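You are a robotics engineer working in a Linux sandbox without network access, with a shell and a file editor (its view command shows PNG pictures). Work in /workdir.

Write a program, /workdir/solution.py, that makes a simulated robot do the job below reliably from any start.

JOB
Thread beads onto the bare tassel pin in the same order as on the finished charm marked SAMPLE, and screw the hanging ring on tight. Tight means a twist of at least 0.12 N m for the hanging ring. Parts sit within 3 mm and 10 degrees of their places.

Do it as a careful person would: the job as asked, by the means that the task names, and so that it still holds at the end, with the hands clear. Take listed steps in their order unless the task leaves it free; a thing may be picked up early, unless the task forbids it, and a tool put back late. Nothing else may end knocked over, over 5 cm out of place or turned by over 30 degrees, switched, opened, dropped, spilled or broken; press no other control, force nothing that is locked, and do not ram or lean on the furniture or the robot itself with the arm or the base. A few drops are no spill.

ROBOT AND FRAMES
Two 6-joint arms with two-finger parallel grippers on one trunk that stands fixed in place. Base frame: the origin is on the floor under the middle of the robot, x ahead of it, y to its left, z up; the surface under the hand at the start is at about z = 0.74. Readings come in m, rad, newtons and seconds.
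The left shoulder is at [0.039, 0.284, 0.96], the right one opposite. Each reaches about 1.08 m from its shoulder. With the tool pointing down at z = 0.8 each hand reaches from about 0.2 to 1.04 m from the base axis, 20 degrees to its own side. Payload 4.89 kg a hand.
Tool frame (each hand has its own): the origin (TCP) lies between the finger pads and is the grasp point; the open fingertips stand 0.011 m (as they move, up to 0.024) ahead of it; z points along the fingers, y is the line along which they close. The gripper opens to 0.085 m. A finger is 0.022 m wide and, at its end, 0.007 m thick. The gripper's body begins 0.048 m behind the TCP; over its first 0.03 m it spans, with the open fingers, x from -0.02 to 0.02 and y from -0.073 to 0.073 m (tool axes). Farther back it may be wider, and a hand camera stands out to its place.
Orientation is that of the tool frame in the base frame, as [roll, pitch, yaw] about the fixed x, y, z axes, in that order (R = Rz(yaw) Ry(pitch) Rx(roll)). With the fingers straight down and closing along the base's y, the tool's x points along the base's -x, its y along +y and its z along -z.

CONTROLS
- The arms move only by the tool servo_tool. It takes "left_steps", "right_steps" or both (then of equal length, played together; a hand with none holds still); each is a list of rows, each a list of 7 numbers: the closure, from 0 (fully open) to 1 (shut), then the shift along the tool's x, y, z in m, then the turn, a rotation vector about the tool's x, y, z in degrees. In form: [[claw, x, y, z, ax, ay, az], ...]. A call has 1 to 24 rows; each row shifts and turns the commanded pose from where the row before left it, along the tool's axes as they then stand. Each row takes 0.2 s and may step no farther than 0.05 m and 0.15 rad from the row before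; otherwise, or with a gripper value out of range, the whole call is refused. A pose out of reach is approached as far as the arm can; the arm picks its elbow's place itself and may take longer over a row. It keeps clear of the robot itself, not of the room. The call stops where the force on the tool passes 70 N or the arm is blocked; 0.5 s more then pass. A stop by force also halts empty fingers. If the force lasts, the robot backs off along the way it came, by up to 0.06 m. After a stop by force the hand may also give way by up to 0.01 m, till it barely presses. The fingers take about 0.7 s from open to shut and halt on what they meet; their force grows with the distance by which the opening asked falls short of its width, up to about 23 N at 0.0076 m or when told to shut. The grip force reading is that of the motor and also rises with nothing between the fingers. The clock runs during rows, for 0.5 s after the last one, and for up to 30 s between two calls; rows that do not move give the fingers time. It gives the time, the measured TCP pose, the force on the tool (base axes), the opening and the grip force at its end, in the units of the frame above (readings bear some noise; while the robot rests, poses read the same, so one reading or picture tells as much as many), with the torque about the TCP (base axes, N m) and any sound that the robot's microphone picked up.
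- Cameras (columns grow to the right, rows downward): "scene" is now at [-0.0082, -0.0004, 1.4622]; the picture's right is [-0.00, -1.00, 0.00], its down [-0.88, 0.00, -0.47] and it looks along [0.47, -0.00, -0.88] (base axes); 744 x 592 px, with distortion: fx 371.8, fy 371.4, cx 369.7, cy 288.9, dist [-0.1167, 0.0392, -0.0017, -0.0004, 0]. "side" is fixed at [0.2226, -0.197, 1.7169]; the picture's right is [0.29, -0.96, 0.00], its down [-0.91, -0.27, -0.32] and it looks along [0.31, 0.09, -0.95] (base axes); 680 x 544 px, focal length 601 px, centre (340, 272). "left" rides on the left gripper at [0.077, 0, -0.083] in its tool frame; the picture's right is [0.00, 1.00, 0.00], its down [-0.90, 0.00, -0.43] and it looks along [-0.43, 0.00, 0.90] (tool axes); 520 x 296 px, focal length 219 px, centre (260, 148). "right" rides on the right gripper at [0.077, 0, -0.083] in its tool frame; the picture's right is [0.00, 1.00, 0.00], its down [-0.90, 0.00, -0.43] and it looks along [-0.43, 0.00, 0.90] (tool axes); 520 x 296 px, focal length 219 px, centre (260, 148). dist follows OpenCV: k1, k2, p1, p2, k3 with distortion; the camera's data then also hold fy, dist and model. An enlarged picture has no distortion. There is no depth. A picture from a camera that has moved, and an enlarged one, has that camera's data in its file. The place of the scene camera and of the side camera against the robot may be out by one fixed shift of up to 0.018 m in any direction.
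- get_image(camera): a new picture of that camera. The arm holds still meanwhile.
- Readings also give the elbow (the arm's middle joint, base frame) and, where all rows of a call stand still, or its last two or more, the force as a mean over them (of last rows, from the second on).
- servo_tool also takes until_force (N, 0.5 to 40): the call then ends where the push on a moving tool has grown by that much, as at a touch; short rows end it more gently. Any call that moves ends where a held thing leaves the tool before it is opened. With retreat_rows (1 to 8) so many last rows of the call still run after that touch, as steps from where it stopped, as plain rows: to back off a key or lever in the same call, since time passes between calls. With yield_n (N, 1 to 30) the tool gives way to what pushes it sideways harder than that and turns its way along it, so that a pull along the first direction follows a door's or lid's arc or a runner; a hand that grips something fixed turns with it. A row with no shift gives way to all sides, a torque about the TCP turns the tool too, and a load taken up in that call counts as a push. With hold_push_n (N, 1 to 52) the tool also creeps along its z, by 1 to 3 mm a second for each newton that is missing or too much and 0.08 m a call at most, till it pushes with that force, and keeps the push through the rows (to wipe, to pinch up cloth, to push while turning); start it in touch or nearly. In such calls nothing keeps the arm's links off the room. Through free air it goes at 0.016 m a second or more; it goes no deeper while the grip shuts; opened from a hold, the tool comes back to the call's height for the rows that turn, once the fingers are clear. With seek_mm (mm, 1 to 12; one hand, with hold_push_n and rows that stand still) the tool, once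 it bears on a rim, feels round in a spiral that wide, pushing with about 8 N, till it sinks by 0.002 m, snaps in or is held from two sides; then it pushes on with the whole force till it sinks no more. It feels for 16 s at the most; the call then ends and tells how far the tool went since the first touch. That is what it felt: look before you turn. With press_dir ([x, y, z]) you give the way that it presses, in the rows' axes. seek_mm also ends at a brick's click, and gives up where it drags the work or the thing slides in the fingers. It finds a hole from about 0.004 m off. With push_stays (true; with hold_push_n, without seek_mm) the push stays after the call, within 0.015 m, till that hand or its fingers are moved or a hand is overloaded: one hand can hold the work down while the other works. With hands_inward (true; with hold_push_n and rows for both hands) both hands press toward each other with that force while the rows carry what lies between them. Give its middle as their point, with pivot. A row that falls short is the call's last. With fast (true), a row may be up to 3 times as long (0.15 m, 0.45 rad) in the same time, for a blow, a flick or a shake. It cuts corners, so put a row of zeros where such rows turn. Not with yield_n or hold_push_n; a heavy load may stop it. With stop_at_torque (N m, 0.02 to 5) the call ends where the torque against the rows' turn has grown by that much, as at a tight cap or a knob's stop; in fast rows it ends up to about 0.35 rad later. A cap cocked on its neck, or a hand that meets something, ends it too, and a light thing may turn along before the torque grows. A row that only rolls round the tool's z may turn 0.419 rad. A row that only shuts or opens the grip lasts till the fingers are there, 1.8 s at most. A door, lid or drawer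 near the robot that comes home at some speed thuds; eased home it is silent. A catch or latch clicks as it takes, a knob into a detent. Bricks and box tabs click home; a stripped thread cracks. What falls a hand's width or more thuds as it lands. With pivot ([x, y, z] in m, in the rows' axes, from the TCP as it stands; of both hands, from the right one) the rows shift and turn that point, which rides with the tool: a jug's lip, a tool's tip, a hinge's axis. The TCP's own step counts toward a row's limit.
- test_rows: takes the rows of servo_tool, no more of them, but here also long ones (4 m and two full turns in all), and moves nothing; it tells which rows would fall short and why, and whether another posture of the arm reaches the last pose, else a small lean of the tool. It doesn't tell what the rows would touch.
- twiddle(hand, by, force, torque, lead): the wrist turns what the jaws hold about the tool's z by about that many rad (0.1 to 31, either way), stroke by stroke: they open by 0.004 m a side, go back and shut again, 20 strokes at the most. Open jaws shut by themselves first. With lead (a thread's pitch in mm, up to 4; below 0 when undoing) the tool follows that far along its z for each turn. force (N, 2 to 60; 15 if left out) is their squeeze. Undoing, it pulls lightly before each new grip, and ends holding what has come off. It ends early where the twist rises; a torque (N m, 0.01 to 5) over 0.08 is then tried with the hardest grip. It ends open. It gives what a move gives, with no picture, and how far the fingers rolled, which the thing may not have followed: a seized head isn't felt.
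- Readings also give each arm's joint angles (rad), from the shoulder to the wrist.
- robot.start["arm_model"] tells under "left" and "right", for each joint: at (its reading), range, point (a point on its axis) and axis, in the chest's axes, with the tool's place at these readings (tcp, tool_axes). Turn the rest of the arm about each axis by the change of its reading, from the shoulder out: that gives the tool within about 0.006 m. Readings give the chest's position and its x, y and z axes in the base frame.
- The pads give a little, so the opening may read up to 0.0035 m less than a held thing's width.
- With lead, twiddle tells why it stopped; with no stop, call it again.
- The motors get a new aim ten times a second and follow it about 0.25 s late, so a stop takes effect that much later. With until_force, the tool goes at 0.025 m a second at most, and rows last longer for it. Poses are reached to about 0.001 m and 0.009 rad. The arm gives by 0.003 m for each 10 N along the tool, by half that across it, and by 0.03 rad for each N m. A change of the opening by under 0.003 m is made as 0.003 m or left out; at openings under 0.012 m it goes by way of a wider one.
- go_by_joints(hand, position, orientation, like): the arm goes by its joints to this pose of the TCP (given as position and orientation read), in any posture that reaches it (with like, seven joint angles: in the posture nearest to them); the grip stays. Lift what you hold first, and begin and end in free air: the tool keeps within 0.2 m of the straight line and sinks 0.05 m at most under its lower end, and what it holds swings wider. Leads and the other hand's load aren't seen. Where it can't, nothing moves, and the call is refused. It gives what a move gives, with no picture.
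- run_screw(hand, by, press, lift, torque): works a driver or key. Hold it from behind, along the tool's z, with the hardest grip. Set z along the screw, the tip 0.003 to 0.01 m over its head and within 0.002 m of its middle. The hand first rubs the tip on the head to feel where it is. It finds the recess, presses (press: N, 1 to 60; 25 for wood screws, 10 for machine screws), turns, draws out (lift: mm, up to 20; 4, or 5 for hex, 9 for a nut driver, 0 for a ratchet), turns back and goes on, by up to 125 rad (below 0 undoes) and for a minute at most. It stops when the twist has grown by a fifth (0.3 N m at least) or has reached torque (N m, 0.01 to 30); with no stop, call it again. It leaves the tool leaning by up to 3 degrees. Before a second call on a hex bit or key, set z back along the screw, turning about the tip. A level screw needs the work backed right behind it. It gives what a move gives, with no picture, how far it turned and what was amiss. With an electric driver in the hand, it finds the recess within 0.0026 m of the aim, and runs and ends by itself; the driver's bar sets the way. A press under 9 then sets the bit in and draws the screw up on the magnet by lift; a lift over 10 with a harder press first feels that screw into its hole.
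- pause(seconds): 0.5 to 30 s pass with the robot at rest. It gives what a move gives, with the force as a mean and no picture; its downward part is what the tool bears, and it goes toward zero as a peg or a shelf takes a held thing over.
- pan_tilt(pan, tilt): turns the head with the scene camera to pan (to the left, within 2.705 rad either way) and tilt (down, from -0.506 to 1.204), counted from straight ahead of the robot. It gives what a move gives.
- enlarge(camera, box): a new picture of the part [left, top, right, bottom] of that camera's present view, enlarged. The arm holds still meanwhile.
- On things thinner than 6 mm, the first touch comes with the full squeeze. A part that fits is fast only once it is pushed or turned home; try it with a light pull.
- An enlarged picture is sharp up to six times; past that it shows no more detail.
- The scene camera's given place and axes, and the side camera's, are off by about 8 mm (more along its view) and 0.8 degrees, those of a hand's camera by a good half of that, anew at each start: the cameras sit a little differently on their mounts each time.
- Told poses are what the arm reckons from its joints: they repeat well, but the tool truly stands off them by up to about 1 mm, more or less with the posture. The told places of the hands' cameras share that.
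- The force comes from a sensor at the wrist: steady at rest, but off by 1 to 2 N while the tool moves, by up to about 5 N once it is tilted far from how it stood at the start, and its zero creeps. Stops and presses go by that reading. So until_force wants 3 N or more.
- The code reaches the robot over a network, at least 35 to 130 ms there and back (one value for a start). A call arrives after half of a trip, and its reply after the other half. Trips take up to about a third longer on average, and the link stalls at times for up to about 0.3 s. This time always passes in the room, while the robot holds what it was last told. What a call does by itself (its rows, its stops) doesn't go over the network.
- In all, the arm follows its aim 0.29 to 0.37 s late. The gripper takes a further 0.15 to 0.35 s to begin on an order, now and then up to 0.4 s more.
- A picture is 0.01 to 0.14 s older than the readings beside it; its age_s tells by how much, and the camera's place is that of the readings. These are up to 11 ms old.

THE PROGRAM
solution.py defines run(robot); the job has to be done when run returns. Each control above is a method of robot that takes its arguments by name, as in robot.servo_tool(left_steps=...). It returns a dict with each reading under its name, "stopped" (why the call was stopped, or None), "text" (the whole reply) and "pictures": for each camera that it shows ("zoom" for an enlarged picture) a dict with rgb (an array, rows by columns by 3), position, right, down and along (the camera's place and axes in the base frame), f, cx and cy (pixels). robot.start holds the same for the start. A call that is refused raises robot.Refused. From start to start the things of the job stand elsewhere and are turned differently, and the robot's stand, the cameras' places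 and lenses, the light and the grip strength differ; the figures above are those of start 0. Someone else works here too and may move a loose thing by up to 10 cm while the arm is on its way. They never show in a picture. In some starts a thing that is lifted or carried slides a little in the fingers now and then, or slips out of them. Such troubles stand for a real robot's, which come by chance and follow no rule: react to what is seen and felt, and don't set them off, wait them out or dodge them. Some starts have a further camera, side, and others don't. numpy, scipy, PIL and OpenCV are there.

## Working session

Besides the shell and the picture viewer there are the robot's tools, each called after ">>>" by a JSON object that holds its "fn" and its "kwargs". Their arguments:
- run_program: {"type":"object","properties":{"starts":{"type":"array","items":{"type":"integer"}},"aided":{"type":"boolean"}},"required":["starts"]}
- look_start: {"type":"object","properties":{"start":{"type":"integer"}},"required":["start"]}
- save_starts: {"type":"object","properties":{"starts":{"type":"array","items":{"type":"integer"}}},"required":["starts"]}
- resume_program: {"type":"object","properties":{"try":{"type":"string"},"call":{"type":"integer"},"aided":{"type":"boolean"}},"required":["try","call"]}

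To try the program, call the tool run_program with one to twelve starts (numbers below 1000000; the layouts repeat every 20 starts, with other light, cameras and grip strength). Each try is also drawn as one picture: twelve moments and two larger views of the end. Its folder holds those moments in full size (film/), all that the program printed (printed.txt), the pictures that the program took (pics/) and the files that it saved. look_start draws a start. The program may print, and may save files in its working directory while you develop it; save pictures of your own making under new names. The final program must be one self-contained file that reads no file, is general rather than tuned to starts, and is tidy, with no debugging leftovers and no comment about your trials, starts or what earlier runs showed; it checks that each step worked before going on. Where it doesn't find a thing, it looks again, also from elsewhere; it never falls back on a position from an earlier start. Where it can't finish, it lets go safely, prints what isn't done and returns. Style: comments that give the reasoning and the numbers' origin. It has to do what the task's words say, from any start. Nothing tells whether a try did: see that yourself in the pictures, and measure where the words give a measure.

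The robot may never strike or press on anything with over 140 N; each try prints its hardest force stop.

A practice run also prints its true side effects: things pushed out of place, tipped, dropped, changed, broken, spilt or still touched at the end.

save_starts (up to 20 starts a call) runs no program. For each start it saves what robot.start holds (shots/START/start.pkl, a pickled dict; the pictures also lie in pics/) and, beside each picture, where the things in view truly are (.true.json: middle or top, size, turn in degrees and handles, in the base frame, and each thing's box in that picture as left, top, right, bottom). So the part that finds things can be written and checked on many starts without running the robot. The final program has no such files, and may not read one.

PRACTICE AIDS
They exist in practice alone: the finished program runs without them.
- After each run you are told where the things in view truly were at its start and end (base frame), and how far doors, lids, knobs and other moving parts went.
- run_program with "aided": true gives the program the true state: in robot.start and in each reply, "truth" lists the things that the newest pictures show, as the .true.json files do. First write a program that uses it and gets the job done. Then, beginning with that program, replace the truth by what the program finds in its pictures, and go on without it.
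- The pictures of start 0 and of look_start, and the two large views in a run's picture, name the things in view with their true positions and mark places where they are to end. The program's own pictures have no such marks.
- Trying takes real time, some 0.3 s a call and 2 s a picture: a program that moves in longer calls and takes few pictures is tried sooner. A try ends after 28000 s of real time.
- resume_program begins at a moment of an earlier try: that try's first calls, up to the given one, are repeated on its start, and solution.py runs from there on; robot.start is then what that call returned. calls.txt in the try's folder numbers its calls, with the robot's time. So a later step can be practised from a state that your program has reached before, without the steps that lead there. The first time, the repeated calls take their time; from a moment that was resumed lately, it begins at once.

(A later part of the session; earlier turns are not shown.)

```bash
cd /workdir && sed -n 1400,1881p solution.py
```

```text
    corners = np.array([(x, 0, fingertip(gap)) for x in (-0.011, 0.011)])
    return ((held.t + held.kind.cloud @ held.R.T) @ R[2]).min() - (corners @ R[2]).min()


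# ---------------------------------------------------------------- the job

HOVER = 0.028       # a bead this far over the tip doesn't hide it from the camera
SEAT = 3.4 * MM     # the ring comes to rest on the thread this far below the tip
PITCH = 1 * MM      # of the thread
TILT = 18 * DEG     # from this tilt the ring rights itself; by its centre of mass it topples from 37
TIGHT = 0.2         # N m aimed at: well over the 0.12 asked for, and the sensor's noise is 0.01


class Job:
    def __init__(self, robot):
        self.scene = Scene(robot)
        self.mishaps = Trouble, robot.Refused
        self.order = None       # the sample's beads from the bottom up
        self.count = 0          # how many of them are on the pin
        self.tip = None         # the pin's tip; the pin is loose in its socket, so it wanders
        self.loop = None        # the yaw of the ring's flat side, once the ring is on the pin
        self.sunk = 0           # how far it has been screwed down
        self.tight = False
        self.failed = []        # grips that did not work
        self.misses = 0         # how often in a row no grip was found or got

    # ------------------------------------------------------------ the whole

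    def do(self):
        """Look round, then take one step after another. After a mishap the hands are emptied
        and the job goes on from wherever it then stands."""
        views = self.scene.explore()
        self.study_pin()
        self.study_sample()
        self.scene.find_board(views)
        tries = Counter()
        while self.undone():
            tries[len(self.undone())] += 1
            if max(tries.values()) > 15:
                raise Hopeless("fifteen tries at one step have failed")
            try:
                self.let_go()
                if self.count < len(self.order):
                    self.thread_bead()
                elif self.loop is None:
                    self.seat_ring()
                else:
                    self.screw()
            except Hopeless:
                raise
            except self.mishaps as mishap:
                print(f"Trying again: {mishap}.")

    def undone(self):
        if self.order is None:
            return ["reading the sample", "threading the beads", "screwing on the ring"]
        return ([f"threading the {kind.name} bead" for kind in self.order[self.count:]]
                + ["putting the ring on"] * (self.loop is None) + ["screwing the ring tight"] * (not self.tight))

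    # ------------------------------------------------------------ the stands

    def study_pin(self):
        scene = self.scene
        for arm in scene.fronts(scene.pin):
            pose = scene.refit(arm, scene.pin)
            if pose:
                self.tip, score = find_tip(arm.close_up(pose[0] + TIP * Z), pose[0] + TIP * Z, TIP - FOOT, 0.006)
                if score > 0.5:
                    return scene.set_stands(pose, scene.sample)
        raise Trouble("the bare pin was not found on its stand")

    def readings(self, stand):
        """The beads on a stand, as read from one side after another, with its pose as seen."""
        for arm in self.scene.fronts(stand):
            pose = self.scene.refit(arm, stand)
            stack = pose and read_stack(arm.view(pose[0] + 0.18 * Z, 2.5), pose[0] + FOOT * Z)
            if stack is not None:
                yield stack, pose

    def study_sample(self):
        """Read the order. It is believed when two sides agree and the beads fill the pin."""
        earlier = []
        for stack, pose in self.readings(self.scene.sample):
            if stack in earlier and FOOT + sum(kind.height for kind in stack) > TIP - 0.012:
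                self.order = stack
                print("The sample, from the bottom:", ", ".join(kind.name for kind in stack))
                return self.scene.set_stands(self.scene.pin, pose)
            earlier.append(stack)
        raise Trouble("the sample could not be read")

    def recount(self):
        """Read the pin from the side. A reading that differs from the count needs a second one."""
        earlier = [self.order[:self.count]]
        for stack, _ in self.readings(self.scene.pin):
            if stack in earlier and stack == self.order[:len(stack)]:
                return self.set_count(len(stack))
            earlier.append(stack)
        raise Hopeless("the beads on the pin do not match the sample")

    @property
    def top(self):
        """The height on which the next bead comes to rest."""
        return DESK + FOOT + sum(kind.height for kind in self.order[:self.count])

    def set_count(self, count):
        """Note how many beads are on the pin, and shape that obstacle to suit."""
        self.count, foot = count, np.r_[self.tip[:2], DESK + FOOT]
        charm = [Block.rod(foot, self.tip, 2 * MM)]
        for kind in self.order[:count]:
            charm.append(Block(foot, np.eye(3), (-kind.width / 2, -kind.width / 2, 0),
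                               (kind.width / 2, kind.width / 2, kind.height)))
            foot = foot + kind.height * Z
        if self.loop is not None:
            charm += Thing(RING, self.tip + (RING.height / 2 - SEAT) * Z, np.eye(3)).blocks()
        self.scene.charms[1:] = charm

    # ------------------------------------------------------------ picking up

    def pin_turns(self, arm, held, opening):
        """The orientations in which an arm can put a held thing on the pin, the best first."""
        R, scene = uprights(held), self.scene
        if abs(held.R[1, 2]) > 0.18 or self.tip[2] - SEAT - overhang(held, R[0], opening) < self.top:
            return []   # it sits askew between the pads, or they would meet the beads too soon
        p = self.tip + held.kind.height / 2 * Z - R @ held.t
        blocks = scene.walls + scene.stands + scene.charms[:1]
        room = np.min([arm.room(blocks, p + rise * Z, R, opening) for rise in (-0.01, HOVER)], 0)
        if held.kind is RING:   # it may have to be turned back by two steps
            room = np.min([np.roll(room, steps) for steps in range(3)], 0)
        cost = arm.travel(p, R) + np.maximum(0.04 - room, 0) / 0.01
        return [R[i] for i in np.argsort(cost) if room[i] > 0.01]

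    def plans(self, things, arms, like=None):
        """Grips on one of some things, the best first. Where room is short, a finer search with
        narrower fingers follows. Last come grips that don't lead to the pin; they serve to move
        the thing to a better place."""
        detours, counts = [], {}

        def ways_on(grip):
            held = in_hand(grip.thing, grip.p, grip.R)
            if grip.thing.fallen:   # its way leads over standing it up; at the desk the hand can lean by 50 degrees
                R = uprights(held, TILT)[0]
                return 8 * (-R[2, 2] > np.cos(50 * DEG) and overhang(held, R, grip.widths[0]) < 0)
            key = grip.arm, *held.t.round(3), *held.R[:, 2].round(2)    # many grips hold it alike
            if key not in counts:
                counts[key] = len(self.pin_turns(grip.arm, held, grip.opening))
            return counts[key]

        def cost(grip):
            """With few ways onto the pin, a slight slide in the fingers would leave none."""
            return grip.cost + 0.6 * max(8 - ways_on(grip), 0) + 2 * sum(map(grip.like, self.failed))

        for step, spread in ((15, 12 * MM), (5, 7 * MM)):
            options = (grip for thing in things for arm in arms for grip in grips(self.scene, arm, thing, step, spread))
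            options = sorted((grip for grip in options if like is None or grip.like(like)), key=cost)
            yield from filter(ways_on, options)
            detours += [replace(grip, detour=True) for grip in options if not ways_on(grip)]
        yield from detours

    def reach_for(self, kind):
        """Bring an open hand just before a thing of a kind, and settle the grip by a close look.
        The thing may have been moved meanwhile, and so may its neighbours."""
        scene = self.scene
        if self.misses >= 2:
            self.misses = 0
            self.nudge(scene.find(kind)[0])
        things = scene.find(kind)
        for _ in range(3):
            for plan in islice(self.plans(things, scene.arms), 30):
                plan.arm.fingers(plan.opening)
                if scene.go(plan.arm, plan.before()):
                    break
            else:
                self.misses += 1
                scene.revisit(things[0].middle)
                raise Trouble(f"no grip reaches the {kind.name} where it lay")
            place = plan.thing.middle
            scene.scan(plan.arm, place, 1)
            seen = scene.examine(plan.arm, place)
            if not seen or seen.kind is not kind:
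                self.failed.append(plan)    # so that the next look comes from another side
                scene.doubt(place)
                raise Trouble(f"the {kind.name} was not seen where it had been")
            things = [seen]
            grip = next(self.plans(things, [plan.arm], plan), None)
            if grip and (plan.detour or not grip.detour):
                return grip
        raise Trouble(f"no steady grip was found for the {kind.name}")

    def nudge(self, thing):
        """Slide a thing that is hard to grip to a freer place, with the shut fingers."""
        options = [push for arm in self.scene.arms for push in pushes(self.scene, arm, thing)]
        for _, arm, (p, R), shift in sorted(options, key=lambda push: push[0])[:150:5]:
            arm.fingers(0)
            if self.scene.go(arm, (p + APPROACH * Z, R)):
                if not arm.straight(p, step=0.003, until_force=TOUCH):
                    arm.straight(p + shift, step=0.002, until_force=TOUCH)
                    arm.straight(arm.p - shift / 4, step=0.003)     # or the rising tips might lift it
                arm.straight(arm.p + APPROACH * Z, step=0.01)
                return self.scene.revisit(thing.middle)

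    def pick_up(self, kind):
        """Lift a thing of a kind, and give the arm that holds it."""
        grip = self.reach_for(kind)
        arm = grip.arm
        arm.fingers(grip.opening)
        arm.straight(*grip.before())
        if not arm.straight(*grip.before(0.008), step=0.005, until_force=TOUCH):
            arm.straight(*grip.before(0), step=0.002, until_force=TOUCH)
        there = length(arm.p - grip.p) < 0.0025
        if there:
            if grip.hold < 0.0035:      # every millimetre counts, so the tips go right down to the ground
                arm.straight(arm.p - 0.002 * Z, step=0.001, until_force=TOUCH)
            arm.fingers(0)
            arm.held, arm.grip = in_hand(grip.thing, *arm.pose), grip
        # The pads give, so the gap reads up to 3.5 mm less than the width.
        held = there and grip.widths[0] - 4 * MM < arm.gap < grip.widths[1] + 2 * MM
        if not (held and (grip.thing.fallen or self.inspect(arm, np.cross(arm.R[:, 1], Z)))):
            self.failed.append(grip)
            self.misses += 1
            arm.held = None
            arm.fingers(grip.opening)
            arm.straight(*grip.before(), step=0.01)
            fault = "got no proper hold of" if there else "touched something before"
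            raise Trouble(f"the fingers {fault} the {kind.name}")
        self.misses = 0
        self.scene.things.remove(grip.thing)
        arm.straight(*grip.before(), step=0.008)
        return arm

    @staticmethod
    def inspect(arm, way):
        """See where the held thing sits in the fingers, given the way in which it may have slid.
        Tells whether it was made out, allowing that up to half of its outline lies in shadow."""
        view = arm.view(arm.p + arm.R @ arm.held.middle, 2 if arm.held.kind is RING else 3)
        held, score = find_held(view.within(*arm.pose), arm.held, arm.gap, way @ arm.R)
        if score > 0.4:
            arm.held = held
        return score > 0.4

    # ------------------------------------------------------------ putting down

    def let_go(self):
        """Empty the hands after a mishap. What slipped out over the pin may have fallen onto it."""
        for arm in self.scene.arms:
            if not arm.held:
                continue
            held, at_pin = arm.held, length((arm.p + arm.R @ arm.held.t - self.tip)[:2]) < 0.012
            arm.fingers(0)
            if arm.gap < (6 if at_pin else 2) * MM:     # they have shut on the pin or on nothing
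                arm.held = None
                arm.fingers(arm.grip.opening)
                self.scene.doubt(arm.p)
            if at_pin:
                self.lift_off(arm, self.entered(arm, held))
            if arm.held:
                self.failed.append(arm.grip)
                self.set_down(arm)
            elif at_pin and held.kind is RING:
                self.loop = bearing(arm.R @ held.R[:, 1])    # the fingers will feel whether it is there
                self.set_count(self.count)
            elif at_pin:
                self.recount()

    def set_down(self, arm):
        """Put the held thing on free desk before the pin: so that it comes to stand, or else as it was
        found, but with its top to the front, from where a leaning hand can take it."""
        scene, held, opening = self.scene, arm.held, arm.grip.opening
        free = nearest(scene.obstacles() + scene.ground[1:], scene.cells)
        cost = length(scene.cells - scene.pin[0] + 0.12 * scene.pin[1][:, 0]) + 10 * np.maximum(0.05 - free, 0)
        for R in (uprights(held), uprights(held, TILT), all_round(arm.grip.R)):
            height = 2 * MM - (held.kind.cloud @ (R[0] @ held.R)[2]).min()
            for place in scene.cells[np.argsort(cost)[:300:8]]:
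                p = np.r_[place[:2], DESK + height] - R @ held.t
                able = (arm.room(scene.obstacles(), p, R, opening, held) > 0.015) & (arm.room(scene.ground, p, R) > 0)
                best = np.argmin(np.where(able, arm.travel(p, R) + 3 * R @ held.R[:, 2] @ scene.pin[1][:, 0], np.inf))
                if not able[best] or not scene.go(arm, (p[best] + 0.07 * Z, R[best])):
                    continue
                scene.scan(arm, place, 1)
                if arm.room(scene.obstacles(), p, R, opening, held)[best] > 0.015:
                    arm.straight(p[best] - 0.008 * Z, step=0.002, until_force=TOUCH)
                    scene.things.append(Thing(held.kind, arm.p + arm.R @ held.t, arm.R @ held.R))
                    arm.held = None
                    arm.fingers(opening)
                    return arm.straight(arm.p + APPROACH * Z, step=0.01)
        raise Hopeless(f"there is no place to put down the {held.kind.name}")

    # ------------------------------------------------------------ threading

    def sight_pin(self, arm, attempt):
        """Carry the held thing over the pin, or as far beside it as it takes to see the tip at a
        slant. The same camera then measures both, so that its own errors cancel. Each attempt
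        comes from another side. Tells whether the tip was seen."""
        shifts = lattice(0.01, 0.08 * X, 0.08 * Y)
        shifts = shifts[np.argsort(length(shifts))]
        turns = self.pin_turns(arm, arm.held, arm.grip.opening)[::3]
        for R in turns[attempt:] + turns[:attempt]:
            p = self.tip + (HOVER + arm.held.kind.height / 2) * Z + shifts - R @ arm.held.t
            good = arm.sees((self.tip - p) @ R) & (unit(p + R @ CAMERA[0] - self.tip)[:, 2] < np.cos(20 * DEG))
            if good.any() and self.scene.go(arm, (p[good.argmax()], R)):
                tip, score = find_tip(arm.view(self.tip, 5), self.tip, self.tip[2] - self.top, 0.006)
                if score > 0.4:
                    self.tip = tip
                    self.set_count(self.count)
                    return True
        return False

    def over_tip(self, arm, height):
        """The pose that holds the thing upright with its underside at a height over the tip."""
        R = swing(arm.R @ arm.held.R[:, 2], Z) @ arm.R
        return self.tip + (height + arm.held.kind.height / 2) * Z - R @ arm.held.t, R

    def line_up(self, arm):
        """Hold the thing over the tip. It may slide in the fingers at any time, so the last word
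        goes to a picture taken there. Tells whether that agreed with what was thought."""
        for _ in range(4):
            before = arm.held
            if not self.scene.move(arm, self.over_tip(arm, 0.014)) or not self.inspect(arm, Z):
                return False
            if length(arm.held.t - before.t) < 1 * MM and arm.held.R[:, 2] @ before.R[:, 2] > np.cos(4 * DEG):
                return True
        return False

    def entered(self, arm, held):
        """How far a held thing's underside is below the tip."""
        return self.tip[2] - (arm.p + arm.R @ held.t)[2] + held.kind.height / 2

    @staticmethod
    def lift_off(arm, entered):
        """Rise clear of the tip. If the ring has caught the thread, it would take the pin along,
        so it is turned back first."""
        if arm.held and arm.held.kind is RING and entered > -0.006:
            back, middle = turn(30 * DEG * Z), arm.p + arm.R @ arm.held.t
            arm.straight(middle + back @ (arm.p - middle), back @ arm.R)
        arm.straight(arm.p + max(HOVER + entered, 0) * Z, step=0.01)

    def put_on(self, arm, enough):
        """Lower the held thing by 8 mm over the tip, or till it meets something. If that comes
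        before it has gone on far enough, lift it and measure afresh."""
        for attempt in range(4):
            if not (self.sight_pin(arm, attempt) and self.line_up(arm)):
                continue
            arm.straight(*self.over_tip(arm, -0.008), step=0.0015, until_force=TOUCH)
            entered = self.entered(arm, arm.held)
            if entered > enough:
                return
            # The picture told the ray on which the thing lies. On a steep ray the touch tells
            # where; on a flat one, places ever farther to either side are tried.
            ray = unit(arm.held.t - arm.mount[0])
            slope = arm.R[2] @ ray
            if slope < -0.5:
                along = np.clip(entered, -0.006, 0.006) / slope
            else:
                along = (-1) ** attempt * (attempt + 1) * 2 * MM
            self.lift_off(arm, entered)
            arm.held.t = arm.held.t + along * ray
        raise Trouble(f"the {arm.held.kind.name} could not be put over the tip as it was held")

    def release(self, arm):
        """Leave the held thing on the pin, and rise clear of it."""
        above = arm.p + (0.035 + self.entered(arm, arm.held)) * Z
        arm.held = None
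        arm.fingers(arm.grip.opening)
        arm.straight(above, step=0.015)

    def thread_bead(self):
        """Put on the next bead, and lead it down as far as the hand can go before letting it slide."""
        scene, kind, before = self.scene, self.order[self.count], self.count
        arm = self.pick_up(kind)
        self.put_on(arm, 0.005)
        down = arm.p - np.outer(np.arange(0, self.tip[2] - self.top - self.entered(arm, arm.held) - MM, MM), Z)
        turns = np.broadcast_to(arm.R, (len(down), 3, 3))
        room = np.min([arm.room(scene.obstacles(), down, turns, gap) for gap in (arm.gap, arm.grip.opening)], 0)
        clear = np.r_[room[1:] > 1.5 * MM, False].argmin()
        if clear:
            arm.straight(down[clear], step=0.005, until_force=TOUCH)
        self.release(arm)

        # From above, the bead below can pass for this one; so any doubt is settled from the side.
        place = np.r_[self.tip[:2], self.top + kind.height / 2]
        view = arm.close_up(place)
        seen = identify(view, place, self.top, [kind])
        self.set_count(before + 1)
        if not seen or length(seen.t - place) > 0.004 or off_colour(view, seen) > 1.5:
            self.recount()
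        if self.count <= before:
            scene.doubt(self.tip)
            raise Trouble(f"the {kind.name} did not stay on the pin")

    # ------------------------------------------------------------ the ring

    def seat_ring(self):
        """Check the beads once more, and set the ring on the tip, where it stays by itself. A fallen
        ring is first stood up, since its hole has only 1.5 mm to spare and needs the sure grip on the cap."""
        self.recount()
        if self.count < len(self.order):
            return
        arm = self.pick_up(RING)
        if arm.grip.thing.fallen:
            return self.set_down(arm)
        self.put_on(arm, SEAT / 2)
        self.loop = bearing(arm.R @ arm.held.R[:, 1])
        self.release(arm)
        self.set_count(self.count)

    def screw(self):
        """Turn the ring home by half turns. It is held by the flat of its loop, as its cap would
        slip at 0.12 N m; the fingertips reach 7 mm below the loop's middle."""
        opening, thread = RING.SPAN + 12 * MM, self.tip[2] - SEAT - self.top
        hub = self.tip + (RING.height / 2 - SEAT + RING.RISE - 7 * MM + fingertip(2 * RING.WIRE)) * Z
        arm, start = self.screw_start(hub, opening)

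        def roll():
            """The hand's clockwise turn from the start, from -45 to 315 degrees."""
            return (bearing(start[:, 1]) - bearing(arm.R[:, 1]) + np.pi / 4) % (2 * np.pi) - np.pi / 4

        def spin(goal, place, **options):
            """Turn the hand about the vertical to a roll, on its way to a place."""
            share = np.linspace(0, 1, 60)[:, None]
            path = arm.p + share * (place - arm.p), turn(share * (roll() - goal) * Z) @ arm.R
            return arm.follow(path, spin=0.135, **options)

        def twist(goal, **options):
            """Turn the ring and follow its thread. The hand's place is not corrected while it
            holds what is fixed, as that would build up a push."""
            before = roll()
            stopped = spin(goal, arm.p - (goal - before) / (2 * np.pi) * PITCH * Z, **options)
            self.loop = bearing(arm.R[:, 1])
            self.sunk += (roll() - before) / (2 * np.pi) * PITCH
            return stopped

        spin((bearing(start[:, 1]) - self.loop) % np.pi, arm.p)
        try:
            if arm.straight(hub - min(self.sunk, thread) * Z, step=0.004, until_force=TOUCH):
                raise Trouble("the fingers touched something before the ring's loop")
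            while True:
                zero = arm.torque[2]
                arm.fingers(0)
                if arm.gap < RING.WIRE:
                    self.loop, self.sunk = None, 0
                    self.scene.doubt(self.tip)
                    raise Trouble("the ring is not on the pin")
                # The stop comes late, so it is set low and the rest is done by small steps.
                if twist(max(np.pi, roll() + 5 * DEG), stop_at_torque=0.06):
                    while roll() < 215 * DEG and arm.torque[2] - zero < TIGHT:
                        twist(roll() + 3 * DEG)
                if arm.torque[2] - zero >= TIGHT or self.sunk > 2 * thread:
                    break
                arm.fingers(opening)
                spin(roll() - np.pi, hub - min(self.sunk, thread) * Z)
            print(f"The ring took {self.sunk / PITCH:.1f} turns, and a twist of {arm.torque[2] - zero:.2f} N m.")
            if not 0.6 * thread < self.sunk < 2 * thread:
                raise Hopeless("the ring has not come down tight on the beads")
            self.tight = True
        finally:
            arm.fingers(opening)
            arm.straight(arm.p + APPROACH * Z, step=0.01)

    def screw_start(self, hub, opening):
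        """Bring a hand over the ring, pointing down and free to turn on by 225 degrees. Gives the
        arm and its orientation."""
        scene, R = self.scene, all_round(turn(np.pi * Y))
        for arm in sorted(scene.arms, key=scene.parked):
            blocks = scene.walls + scene.stands + scene.charms[:1]
            p = np.tile(hub, (len(R), 1))
            room = np.min([arm.room(blocks, p + rise * Z, R, opening) for rise in (0, APPROACH)], 0)
            room = np.min([np.roll(room, -steps) for steps in range(16)], 0)
            for best in np.argsort(arm.travel(hub, R) - 100 * np.minimum(room, 0.03)):
                if room[best] > 0.005:
                    arm.fingers(opening)
                    if scene.go(arm, (hub + APPROACH * Z, R[best])):
                        return arm, R[best]
        raise Trouble("neither hand can turn the ring")


def run(robot):
    job = Job(robot)
    for step in (job.do, job.let_go, *(partial(job.scene.park, arm) for arm in job.scene.arms)):
        try:
            step()
        except Exception as mishap:     # whatever it was, the hands are still emptied and drawn back
            print(f"Stopped: {mishap}.")
    print("Not done: " + "; ".join(job.undone()) + "." if job.undone() else "Done.")
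```

>>> {"fn": "run_program", "kwargs": {"starts": [200,201,202,203,204,205,206,207,208,209], "aided": false}}

```text
start 200: the program ran to its end; ended at 497 s after 331 calls; force stops 0; side effects: none; picture: runs/043_start200/film.png
truly, at the start (base frame, m): gold spacer bead middle [0.332, 0.024, 0.744], turned 106.0 degrees; red barrel bead middle [0.232, -0.222, 0.749], turned 159.0 degrees; long amber bead middle [0.344, -0.104, 0.755], turned -123.0 degrees; black disc bead middle [0.294, -0.096, 0.744], turned 155.0 degrees; rose quartz bead middle [0.243, -0.102, 0.75], turned -45.0 degrees; white disc bead middle [0.557, -0.137, 0.744], turned -44.0 degrees; green jade bead middle [0.432, 0.132, 0.747], turned -100.0 degrees; gold spacer bead middle [0.49, -0.181, 0.744], turned -105.0 degrees; hanging ring middle [0.322, -0.162, 0.757], turned 96.0 degrees; finished charm middle [0.498, 0.06, 0.885], turned -90.0 degrees; rubber band tin middle [0.473, 0.29, 0.761], turned -93.0 degrees; tassel pin middle [0.438, -0.11, 0.871], turned -90.0 degrees; purple amethyst bead middle [0.396, -0.365, 0.756], turned 90.0 degrees; bead board middle [0.398, -0.305, 0.743], turned -90.0 degrees; paper clip box middle [0.378, 0.29, 0.76], turned -86.0 degrees; blue barrel bead middle [0.334, -0.302, 0.755], turned 90.0 degrees
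truly, at the end (base frame, m): gold spacer bead middle [0.438, -0.11, 0.965], turned 76.0 degrees; red barrel bead middle [0.438, -0.11, 0.87], turned -119.0 degrees; long amber bead middle [0.438, -0.11, 0.894], turned -111.0 degrees; black disc bead middle [0.438, -0.11, 0.913], turned 109.0 degrees; rose quartz bead middle [0.438, -0.11, 0.928], turned -50.0 degrees; white disc bead middle [0.438, -0.109, 0.942], turned -46.0 degrees; green jade bead middle [0.438, -0.11, 0.954], turned -135.0 degrees; gold spacer bead middle [0.438, -0.109, 0.856], turned -102.0 degrees; hanging ring middle [0.438, -0.11, 0.987], turned 48.0 degrees
The sample, from the bottom: gold spacer, red barrel, long amber, black disc, rose quartz, white disc, green jade, gold spacer
Trying again: the fingers got no proper hold of the black disc.
Trying again: the black disc was not seen where it had been.
The ring took 4.1 turns, and a twist of 0.21 N m.
Done.

start 201: the program ran to its end; ended at 486 s after 318 calls; force stops 0; side effects: none; picture: runs/043_start201/film.png
truly, at the start (base frame, m): gold spacer bead middle [0.488, -0.288, 0.744], turned -83.0 degrees; red barrel bead middle [0.503, -0.236, 0.749], turned 68.0 degrees; long amber bead middle [0.592, -0.397, 0.755], turned 22.0 degrees; black disc bead middle [0.601, -0.098, 0.744], turned -92.0 degrees; rose quartz bead middle [0.748, 0.002, 0.75], turned 92.0 degrees; white disc bead middle [0.759, -0.061, 0.744], turned -18.0 degrees; green jade bead middle [0.648, 0.049, 0.747], turned -152.0 degrees; gold spacer bead middle [0.56, -0.084, 0.744], turned 160.0 degrees; hanging ring middle [0.688, -0.396, 0.757], turned -29.0 degrees; blue barrel bead middle [0.584, -0.252, 0.755], turned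 90.0 degrees; finished charm middle [0.748, 0.11, 0.885], turned -90.0 degrees; purple amethyst bead middle [0.646, -0.315, 0.756], turned 90.0 degrees; tassel pin middle [0.688, -0.06, 0.871], turned -90.0 degrees; bead board middle [0.648, -0.255, 0.743], turned -90.0 degrees
truly, at the end (base frame, m): gold spacer bead middle [0.688, -0.059, 0.856], turned -79.0 degrees; red barrel bead middle [0.688, -0.06, 0.87], turned 36.0 degrees; long amber bead middle [0.688, -0.06, 0.894], turned 127.0 degrees; black disc bead middle [0.688, -0.06, 0.913], turned -108.0 degrees; rose quartz bead middle [0.687, -0.059, 0.928], turned 107.0 degrees; white disc bead middle [0.688, -0.06, 0.942], turned -30.0 degrees; green jade bead middle [0.688, -0.06, 0.954], turned -172.0 degrees; gold spacer bead middle [0.688, -0.06, 0.965], turned 144.0 degrees; hanging ring middle [0.688, -0.06, 0.987], turned -51.0 degrees
The sample, from the bottom: gold spacer, red barrel, long amber, black disc, rose quartz, white disc, green jade, gold spacer
The ring took 4.1 turns, and a twist of 0.21 N m.
Done.

start 202: the program ran to its end; ended at 493 s after 329 calls; force stops 0; side effects: none; picture: runs/043_start202/film.png
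truly, at the start (base frame, m): gold spacer bead middle [0.625, 0.035, 0.744], turned -53.0 degrees; red barrel bead middle [0.436, -0.201, 0.749], turned -178.0 degrees; long amber bead middle [0.766, -0.349, 0.755], turned -77.0 degrees; black disc bead middle [0.485, -0.369, 0.744], turned -38.0 degrees; rose quartz bead middle [0.592, -0.144, 0.756], turned 175.0 degrees; white disc bead middle [0.707, -0.426, 0.744], turned 124.0 degrees; green jade bead middle [0.453, 0.104, 0.747], turned -121.0 degrees; gold spacer bead middle [0.547, -0.02, 0.744], turned -1.0 degrees; hanging ring middle [0.472, -0.087, 0.757], turned 2.0 degrees; finished charm middle [0.698, 0.11, 0.885], turned -90.0 degrees; paper clip box middle [0.578, 0.34, 0.76], turned -86.0 degrees; staple box middle [0.483, 0.34, 0.759], turned -95.0 degrees; tassel pin middle [0.638, -0.06, 0.871], turned -90.0 degrees; blue barrel bead middle [0.566, -0.226, 0.755], turned 87.0 degrees; rubber band tin middle [0.673, 0.34, 0.761], turned -93.0 degrees; purple amethyst bead middle [0.625, -0.292, 0.756], turned 87.0 degrees
truly, at the end (base frame, m): gold spacer bead middle [0.638, -0.06, 0.965], turned -86.0 degrees; red barrel bead middle [0.638, -0.06, 0.87], turned 149.0 degrees; long amber bead middle [0.638, -0.06, 0.894], turned -75.0 degrees; black disc bead middle [0.638, -0.06, 0.913], turned -1.0 degrees; rose quartz bead middle [0.638, -0.06, 0.928], turned -180.0 degrees; white disc bead middle [0.637, -0.06, 0.942], turned 177.0 degrees; green jade bead middle [0.638, -0.06, 0.954], turned -144.0 degrees; gold spacer bead middle [0.638, -0.06, 0.856], turned -14.0 degrees; hanging ring middle [0.638, -0.06, 0.987], turned -52.0 degrees
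The sample, from the bottom: gold spacer, red barrel, long amber, black disc, rose quartz, white disc, green jade, gold spacer
The ring took 4.1 turns, and a twist of 0.26 N m.
Done.

start 203: the program ran to its end; ended at 469 s after 337 calls; force stops 0; side effects: none; picture: runs/043_start203/film.png
truly, at the start (base frame, m): gold spacer bead middle [0.966, -0.012, 0.744], turned -39.0 degrees; red barrel bead middle [0.813, 0.05, 0.749], turned -55.0 degrees; long amber bead middle [0.723, 0.246, 0.755], turned -135.0 degrees; black disc bead middle [1.034, 0.236, 0.75], turned 146.0 degrees; rose quartz bead middle [0.766, 0.146, 0.75], turned 53.0 degrees; white disc bead middle [0.664, 0.356, 0.744], turned -162.0 degrees; green jade bead middle [0.717, 0.31, 0.747], turned 119.0 degrees; gold spacer bead middle [0.654, 0.274, 0.744], turned 55.0 degrees; hanging ring middle [0.871, 0.085, 0.757], turned -14.0 degrees; finished charm middle [0.734, 0.465, 0.885], turned -45.0 degrees; tassel pin middle [0.812, 0.303, 0.871], turned -45.0 degrees; staple box middle [0.419, 0.476, 0.759], turned -50.0 degrees; paper clip box middle [0.486, 0.543, 0.76], turned -41.0 degrees; rubber band tin middle [0.554, 0.61, 0.761], turned -48.0 degrees
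truly, at the end (base frame, m): gold spacer bead middle [0.812, 0.302, 0.856], turned -170.0 degrees; red barrel bead middle [0.812, 0.303, 0.87], turned -23.0 degrees; long amber bead middle [0.812, 0.303, 0.894], turned -145.0 degrees; black disc bead middle [0.812, 0.303, 0.913], turned -69.0 degrees; rose quartz bead middle [0.812, 0.302, 0.928], turned 79.0 degrees; white disc bead middle [0.812, 0.303, 0.942], turned -179.0 degrees; green jade bead middle [0.812, 0.303, 0.954], turned 116.0 degrees; gold spacer bead middle [0.812, 0.303, 0.965], turned 37.0 degrees; hanging ring middle [0.812, 0.303, 0.987], turned -15.0 degrees
The sample, from the bottom: gold spacer, red barrel, long amber, black disc, rose quartz, white disc, green jade, gold spacer
The ring took 4.1 turns, and a twist of 0.24 N m.
Done.

start 204: the program ran to its end; ended at 512 s after 342 calls; force stops 0; side effects: none; picture: runs/043_start204/film.png
truly, at the start (base frame, m): gold spacer bead middle [0.64, -0.245, 0.75], turned 11.0 degrees; red barrel bead middle [0.525, -0.399, 0.749], turned -15.0 degrees; long amber bead middle [0.625, 0.024, 0.755], turned -156.0 degrees; black disc bead middle [0.698, -0.16, 0.748], turned 92.0 degrees; rose quartz bead middle [0.765, -0.162, 0.75], turned -173.0 degrees; white disc bead middle [0.497, -0.273, 0.748], turned -87.0 degrees; green jade bead middle [0.487, -0.008, 0.747], turned -179.0 degrees; gold spacer bead middle [0.742, -0.039, 0.744], turned -9.0 degrees; hanging ring middle [0.538, 0.113, 0.757], turned 65.0 degrees; finished charm middle [0.748, 0.11, 0.885], turned -90.0 degrees; purple amethyst bead middle [0.598, -0.317, 0.756], turned 92.0 degrees; blue barrel bead middle [0.534, -0.256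, 0.755], turned 92.0 degrees; paper clip box middle [0.628, 0.34, 0.76], turned -86.0 degrees; rubber band tin middle [0.723, 0.34, 0.761], turned -93.0 degrees; bead board middle [0.598, -0.256, 0.743], turned -88.0 degrees; staple box middle [0.533, 0.34, 0.759], turned -95.0 degrees
truly, at the end (base frame, m): gold spacer bead middle [0.688, -0.06, 0.856], turned 3.0 degrees; red barrel bead middle [0.688, -0.06, 0.87], turned 73.0 degrees; long amber bead middle [0.689, -0.06, 0.894], turned 168.0 degrees; black disc bead middle [0.688, -0.06, 0.913], turned 100.0 degrees; rose quartz bead middle [0.688, -0.059, 0.928], turned -169.0 degrees; white disc bead middle [0.688, -0.059, 0.942], turned 160.0 degrees; green jade bead middle [0.688, -0.059, 0.954], turned 171.0 degrees; gold spacer bead middle [0.688, -0.059, 0.965], turned -26.0 degrees; hanging ring middle [0.688, -0.06, 0.987], turned 7.0 degrees
The sample, from the bottom: gold spacer, red barrel, long amber, black disc, rose quartz, white disc, green jade, gold spacer
Trying again: the gold spacer was not seen where it had been.
The ring took 4.1 turns, and a twist of 0.21 N m.
Done.

start 205: the program ran to its end; ended at 474 s after 316 calls; force stops 0; side effects: none; picture: runs/043_start205/film.png
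truly, at the start (base frame, m): gold spacer bead middle [0.515, -0.056, 0.744], turned -137.0 degrees; red barrel bead middle [0.699, -0.245, 0.749], turned -111.0 degrees; long amber bead middle [0.661, -0.02, 0.755], turned -19.0 degrees; black disc bead middle [0.503, -0.252, 0.75], turned -115.0 degrees; rose quartz bead middle [0.598, -0.248, 0.756], turned 35.0 degrees; white disc bead middle [0.416, -0.072, 0.744], turned -111.0 degrees; green jade bead middle [0.558, 0.156, 0.747], turned -130.0 degrees; gold spacer bead middle [0.521, 0.053, 0.744], turned -41.0 degrees; hanging ring middle [0.552, -0.228, 0.763], turned -51.0 degrees; finished charm middle [0.648, 0.11, 0.885], turned -90.0 degrees; purple amethyst bead middle [0.53, -0.329, 0.756], turned 94.0 degrees; blue barrel bead middle [0.464, -0.27, 0.755], turned 94.0 degrees; bead board middle [0.528, -0.268, 0.743], turned -86.0 degrees; tassel pin middle [0.588, -0.06, 0.871], turned -90.0 degrees; paper clip box middle [0.528, 0.34, 0.76], turned -86.0 degrees; rubber band tin middle [0.623, 0.34, 0.761], turned -93.0 degrees
truly, at the end (base frame, m): gold spacer bead middle [0.588, -0.059, 0.965], turned -149.0 degrees; red barrel bead middle [0.588, -0.06, 0.87], turned -88.0 degrees; long amber bead middle [0.588, -0.06, 0.894], turned -22.0 degrees; black disc bead middle [0.588, -0.06, 0.913], turned -92.0 degrees; rose quartz bead middle [0.587, -0.06, 0.928], turned 53.0 degrees; white disc bead middle [0.588, -0.06, 0.942], turned -118.0 degrees; green jade bead middle [0.587, -0.06, 0.954], turned 159.0 degrees; gold spacer bead middle [0.588, -0.059, 0.856], turned -17.0 degrees; hanging ring middle [0.588, -0.06, 0.987], turned -72.0 degrees
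The sample, from the bottom: gold spacer, red barrel, long amber, black disc, rose quartz, white disc, green jade, gold spacer
The ring took 4.1 turns, and a twist of 0.20 N m.
Done.

start 206: the program ran to its end; ended at 479 s after 324 calls; force stops 0; side effects: none; picture: runs/043_start206/film.png
truly, at the start (base frame, m): gold spacer bead middle [0.299, -0.209, 0.744], turned -152.0 degrees; red barrel bead middle [0.621, -0.038, 0.749], turned 161.0 degrees; long amber bead middle [0.527, -0.425, 0.755], turned 88.0 degrees; black disc bead middle [0.585, -0.302, 0.744], turned -118.0 degrees; rose quartz bead middle [0.302, -0.104, 0.75], turned -165.0 degrees; white disc bead middle [0.412, -0.066, 0.744], turned 166.0 degrees; green jade bead middle [0.648, -0.091, 0.747], turned -80.0 degrees; gold spacer bead middle [0.394, 0.008, 0.744], turned 82.0 degrees; hanging ring middle [0.412, -0.386, 0.757], turned 172.0 degrees; finished charm middle [0.548, 0.11, 0.885], turned -90.0 degrees; tassel pin middle [0.488, -0.06, 0.871], turned -90.0 degrees; purple amethyst bead middle [0.446, -0.315, 0.756], turned 90.0 degrees; bead board middle [0.448, -0.255, 0.743], turned -90.0 degrees; blue barrel bead middle [0.384, -0.252, 0.755], turned 90.0 degrees
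truly, at the end (base frame, m): gold spacer bead middle [0.488, -0.059, 0.856], turned -135.0 degrees; red barrel bead middle [0.489, -0.06, 0.87], turned -129.0 degrees; long amber bead middle [0.488, -0.06, 0.894], turned 172.0 degrees; black disc bead middle [0.488, -0.06, 0.913], turned -98.0 degrees; rose quartz bead middle [0.488, -0.059, 0.928], turned 171.0 degrees; white disc bead middle [0.488, -0.06, 0.942], turned 166.0 degrees; green jade bead middle [0.488, -0.06, 0.954], turned -84.0 degrees; gold spacer bead middle [0.488, -0.06, 0.965], turned 57.0 degrees; hanging ring middle [0.488, -0.06, 0.987], turned 173.0 degrees
The sample, from the bottom: gold spacer, red barrel, long amber, black disc, rose quartz, white disc, green jade, gold spacer
The ring took 4.1 turns, and a twist of 0.22 N m.
Done.

start 207: the program ran to its end; ended at 526 s after 345 calls; force stops 0; side effects: none; picture: runs/043_start207/film.png
truly, at the start (base frame, m): gold spacer bead middle [0.619, 0.0, 0.744], turned -43.0 degrees; red barrel bead middle [0.678, -0.145, 0.75], turned -174.0 degrees; long amber bead middle [0.806, -0.174, 0.755], turned 20.0 degrees; black disc bead middle [0.652, 0.049, 0.744], turned -10.0 degrees; rose quartz bead middle [0.628, -0.245, 0.756], turned -124.0 degrees; white disc bead middle [0.601, -0.174, 0.75], turned -29.0 degrees; green jade bead middle [0.556, 0.114, 0.747], turned 135.0 degrees; gold spacer bead middle [0.538, 0.008, 0.744], turned -145.0 degrees; hanging ring middle [0.609, -0.093, 0.757], turned 149.0 degrees; blue barrel bead middle [0.549, -0.25, 0.755], turned 88.0 degrees; purple amethyst bead middle [0.609, -0.315, 0.756], turned 88.0 degrees; bead board middle [0.613, -0.255,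 0.743], turned -92.0 degrees; tassel pin middle [0.688, -0.06, 0.871], turned -90.0 degrees; finished charm middle [0.748, 0.11, 0.885], turned -90.0 degrees; staple box middle [0.533, 0.34, 0.759], turned -95.0 degrees; paper clip box middle [0.628, 0.34, 0.76], turned -86.0 degrees
truly, at the end (base frame, m): gold spacer bead middle [0.688, -0.06, 0.965], turned -130.0 degrees; red barrel bead middle [0.688, -0.06, 0.87], turned -10.0 degrees; long amber bead middle [0.688, -0.06, 0.894], turned 43.0 degrees; black disc bead middle [0.688, -0.06, 0.913], turned -15.0 degrees; rose quartz bead middle [0.688, -0.059, 0.928], turned -94.0 degrees; white disc bead middle [0.688, -0.06, 0.942], turned -38.0 degrees; green jade bead middle [0.688, -0.06, 0.954], turned 112.0 degrees; gold spacer bead middle [0.687, -0.06, 0.856], turned -138.0 degrees; hanging ring middle [0.688, -0.06, 0.987], turned 88.0 degrees
The sample, from the bottom: gold spacer, red barrel, long amber, black disc, rose quartz, white disc, green jade, gold spacer
Trying again: the right arm was stopped: stopped in row 4 (right hand): the held thing left the tool; the commanded pose is now the measured one.
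The ring took 4.1 turns, and a twist of 0.21 N m.
Done.

start 208: the program ran to its end; ended at 592 s after 352 calls; force stops 0; side effects: none; picture: runs/043_start208/film.png
truly, at the start (base frame, m): gold spacer bead middle [0.597, -0.058, 0.744], turned -10.0 degrees; red barrel bead middle [0.649, -0.17, 0.749], turned -48.0 degrees; long amber bead middle [0.456, 0.004, 0.752], turned -91.0 degrees; black disc bead middle [0.524, -0.189, 0.75], turned -35.0 degrees; rose quartz bead middle [0.421, -0.391, 0.75], turned -4.0 degrees; white disc bead middle [0.574, -0.383, 0.744], turned -23.0 degrees; green jade bead middle [0.353, 0.102, 0.747], turned -14.0 degrees; gold spacer bead middle [0.573, -0.01, 0.744], turned 145.0 degrees; hanging ring middle [0.42, 0.038, 0.757], turned 13.0 degrees; finished charm middle [0.548, 0.11, 0.885], turned -90.0 degrees; tassel pin middle [0.488, -0.06, 0.871], turned -90.0 degrees; purple amethyst bead middle [0.439, -0.299, 0.756], turned 89.0 degrees; rubber band tin middle [0.523, 0.34, 0.761], turned -93.0 degrees; bead board middle [0.443, -0.239, 0.743], turned -91.0 degrees; blue barrel bead middle [0.379, -0.235, 0.755], turned 89.0 degrees; paper clip box middle [0.428, 0.34, 0.76], turned -86.0 degrees
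truly, at the end (base frame, m): gold spacer bead middle [0.488, -0.06, 0.856], turned -42.0 degrees; red barrel bead middle [0.488, -0.06, 0.87], turned -19.0 degrees; long amber bead middle [0.488, -0.059, 0.894], turned -128.0 degrees; black disc bead middle [0.488, -0.06, 0.913], turned -34.0 degrees; rose quartz bead middle [0.489, -0.06, 0.928], turned 33.0 degrees; white disc bead middle [0.488, -0.06, 0.942], turned 17.0 degrees; green jade bead middle [0.488, -0.06, 0.954], turned -34.0 degrees; gold spacer bead middle [0.488, -0.06, 0.965], turned 143.0 degrees; hanging ring middle [0.488, -0.06, 0.987], turned -40.0 degrees
The sample, from the bottom: gold spacer, red barrel, long amber, black disc, rose quartz, white disc, green jade, gold spacer
Trying again: the long amber could not be put over the tip as it was held.
The ring took 4.1 turns, and a twist of 0.23 N m.
Done.

start 209: the program ran to its end; ended at 538 s after 378 calls; force stops 0; side effects: none; picture: runs/043_start209/film.png
truly, at the start (base frame, m): gold spacer bead middle [0.45, 0.015, 0.744], turned -100.0 degrees; red barrel bead middle [0.704, -0.145, 0.749], turned 101.0 degrees; long amber bead middle [0.519, -0.4, 0.755], turned -173.0 degrees; black disc bead middle [0.688, 0.002, 0.744], turned -2.0 degrees; rose quartz bead middle [0.675, -0.088, 0.75], turned 36.0 degrees; white disc bead middle [0.551, 0.056, 0.744], turned -87.0 degrees; green jade bead middle [0.393, -0.211, 0.747], turned 121.0 degrees; gold spacer bead middle [0.521, -0.019, 0.744], turned 17.0 degrees; hanging ring middle [0.725, -0.322, 0.757], turned 100.0 degrees; finished charm middle [0.648, 0.11, 0.885], turned -90.0 degrees; tassel pin middle [0.588, -0.06, 0.871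], turned -90.0 degrees; purple amethyst bead middle [0.546, -0.315, 0.756], turned 90.0 degrees; blue barrel bead middle [0.484, -0.252, 0.755], turned 90.0 degrees; bead board middle [0.548, -0.255, 0.743], turned -90.0 degrees; paper clip box middle [0.528, 0.34, 0.76], turned -86.0 degrees; rubber band tin middle [0.623, 0.34, 0.761], turned -93.0 degrees
truly, at the end (base frame, m): gold spacer bead middle [0.588, -0.06, 0.965], turned -127.0 degrees; red barrel bead middle [0.588, -0.06, 0.87], turned 110.0 degrees; long amber bead middle [0.588, -0.06, 0.894], turned -71.0 degrees; black disc bead middle [0.588, -0.059, 0.913], turned -28.0 degrees; rose quartz bead middle [0.588, -0.059, 0.928], turned 26.0 degrees; white disc bead middle [0.588, -0.06, 0.942], turned -105.0 degrees; green jade bead middle [0.588, -0.06, 0.954], turned 127.0 degrees; gold spacer bead middle [0.588, -0.06, 0.856], turned 14.0 degrees; hanging ring middle [0.588, -0.06, 0.987], turned 81.0 degrees
The sample, from the bottom: gold spacer, red barrel, long amber, black disc, rose quartz, white disc, green jade, gold spacer
Trying again: the gold spacer was not seen where it had been.
The ring took 4.1 turns, and a twist of 0.21 N m.
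Done.
```

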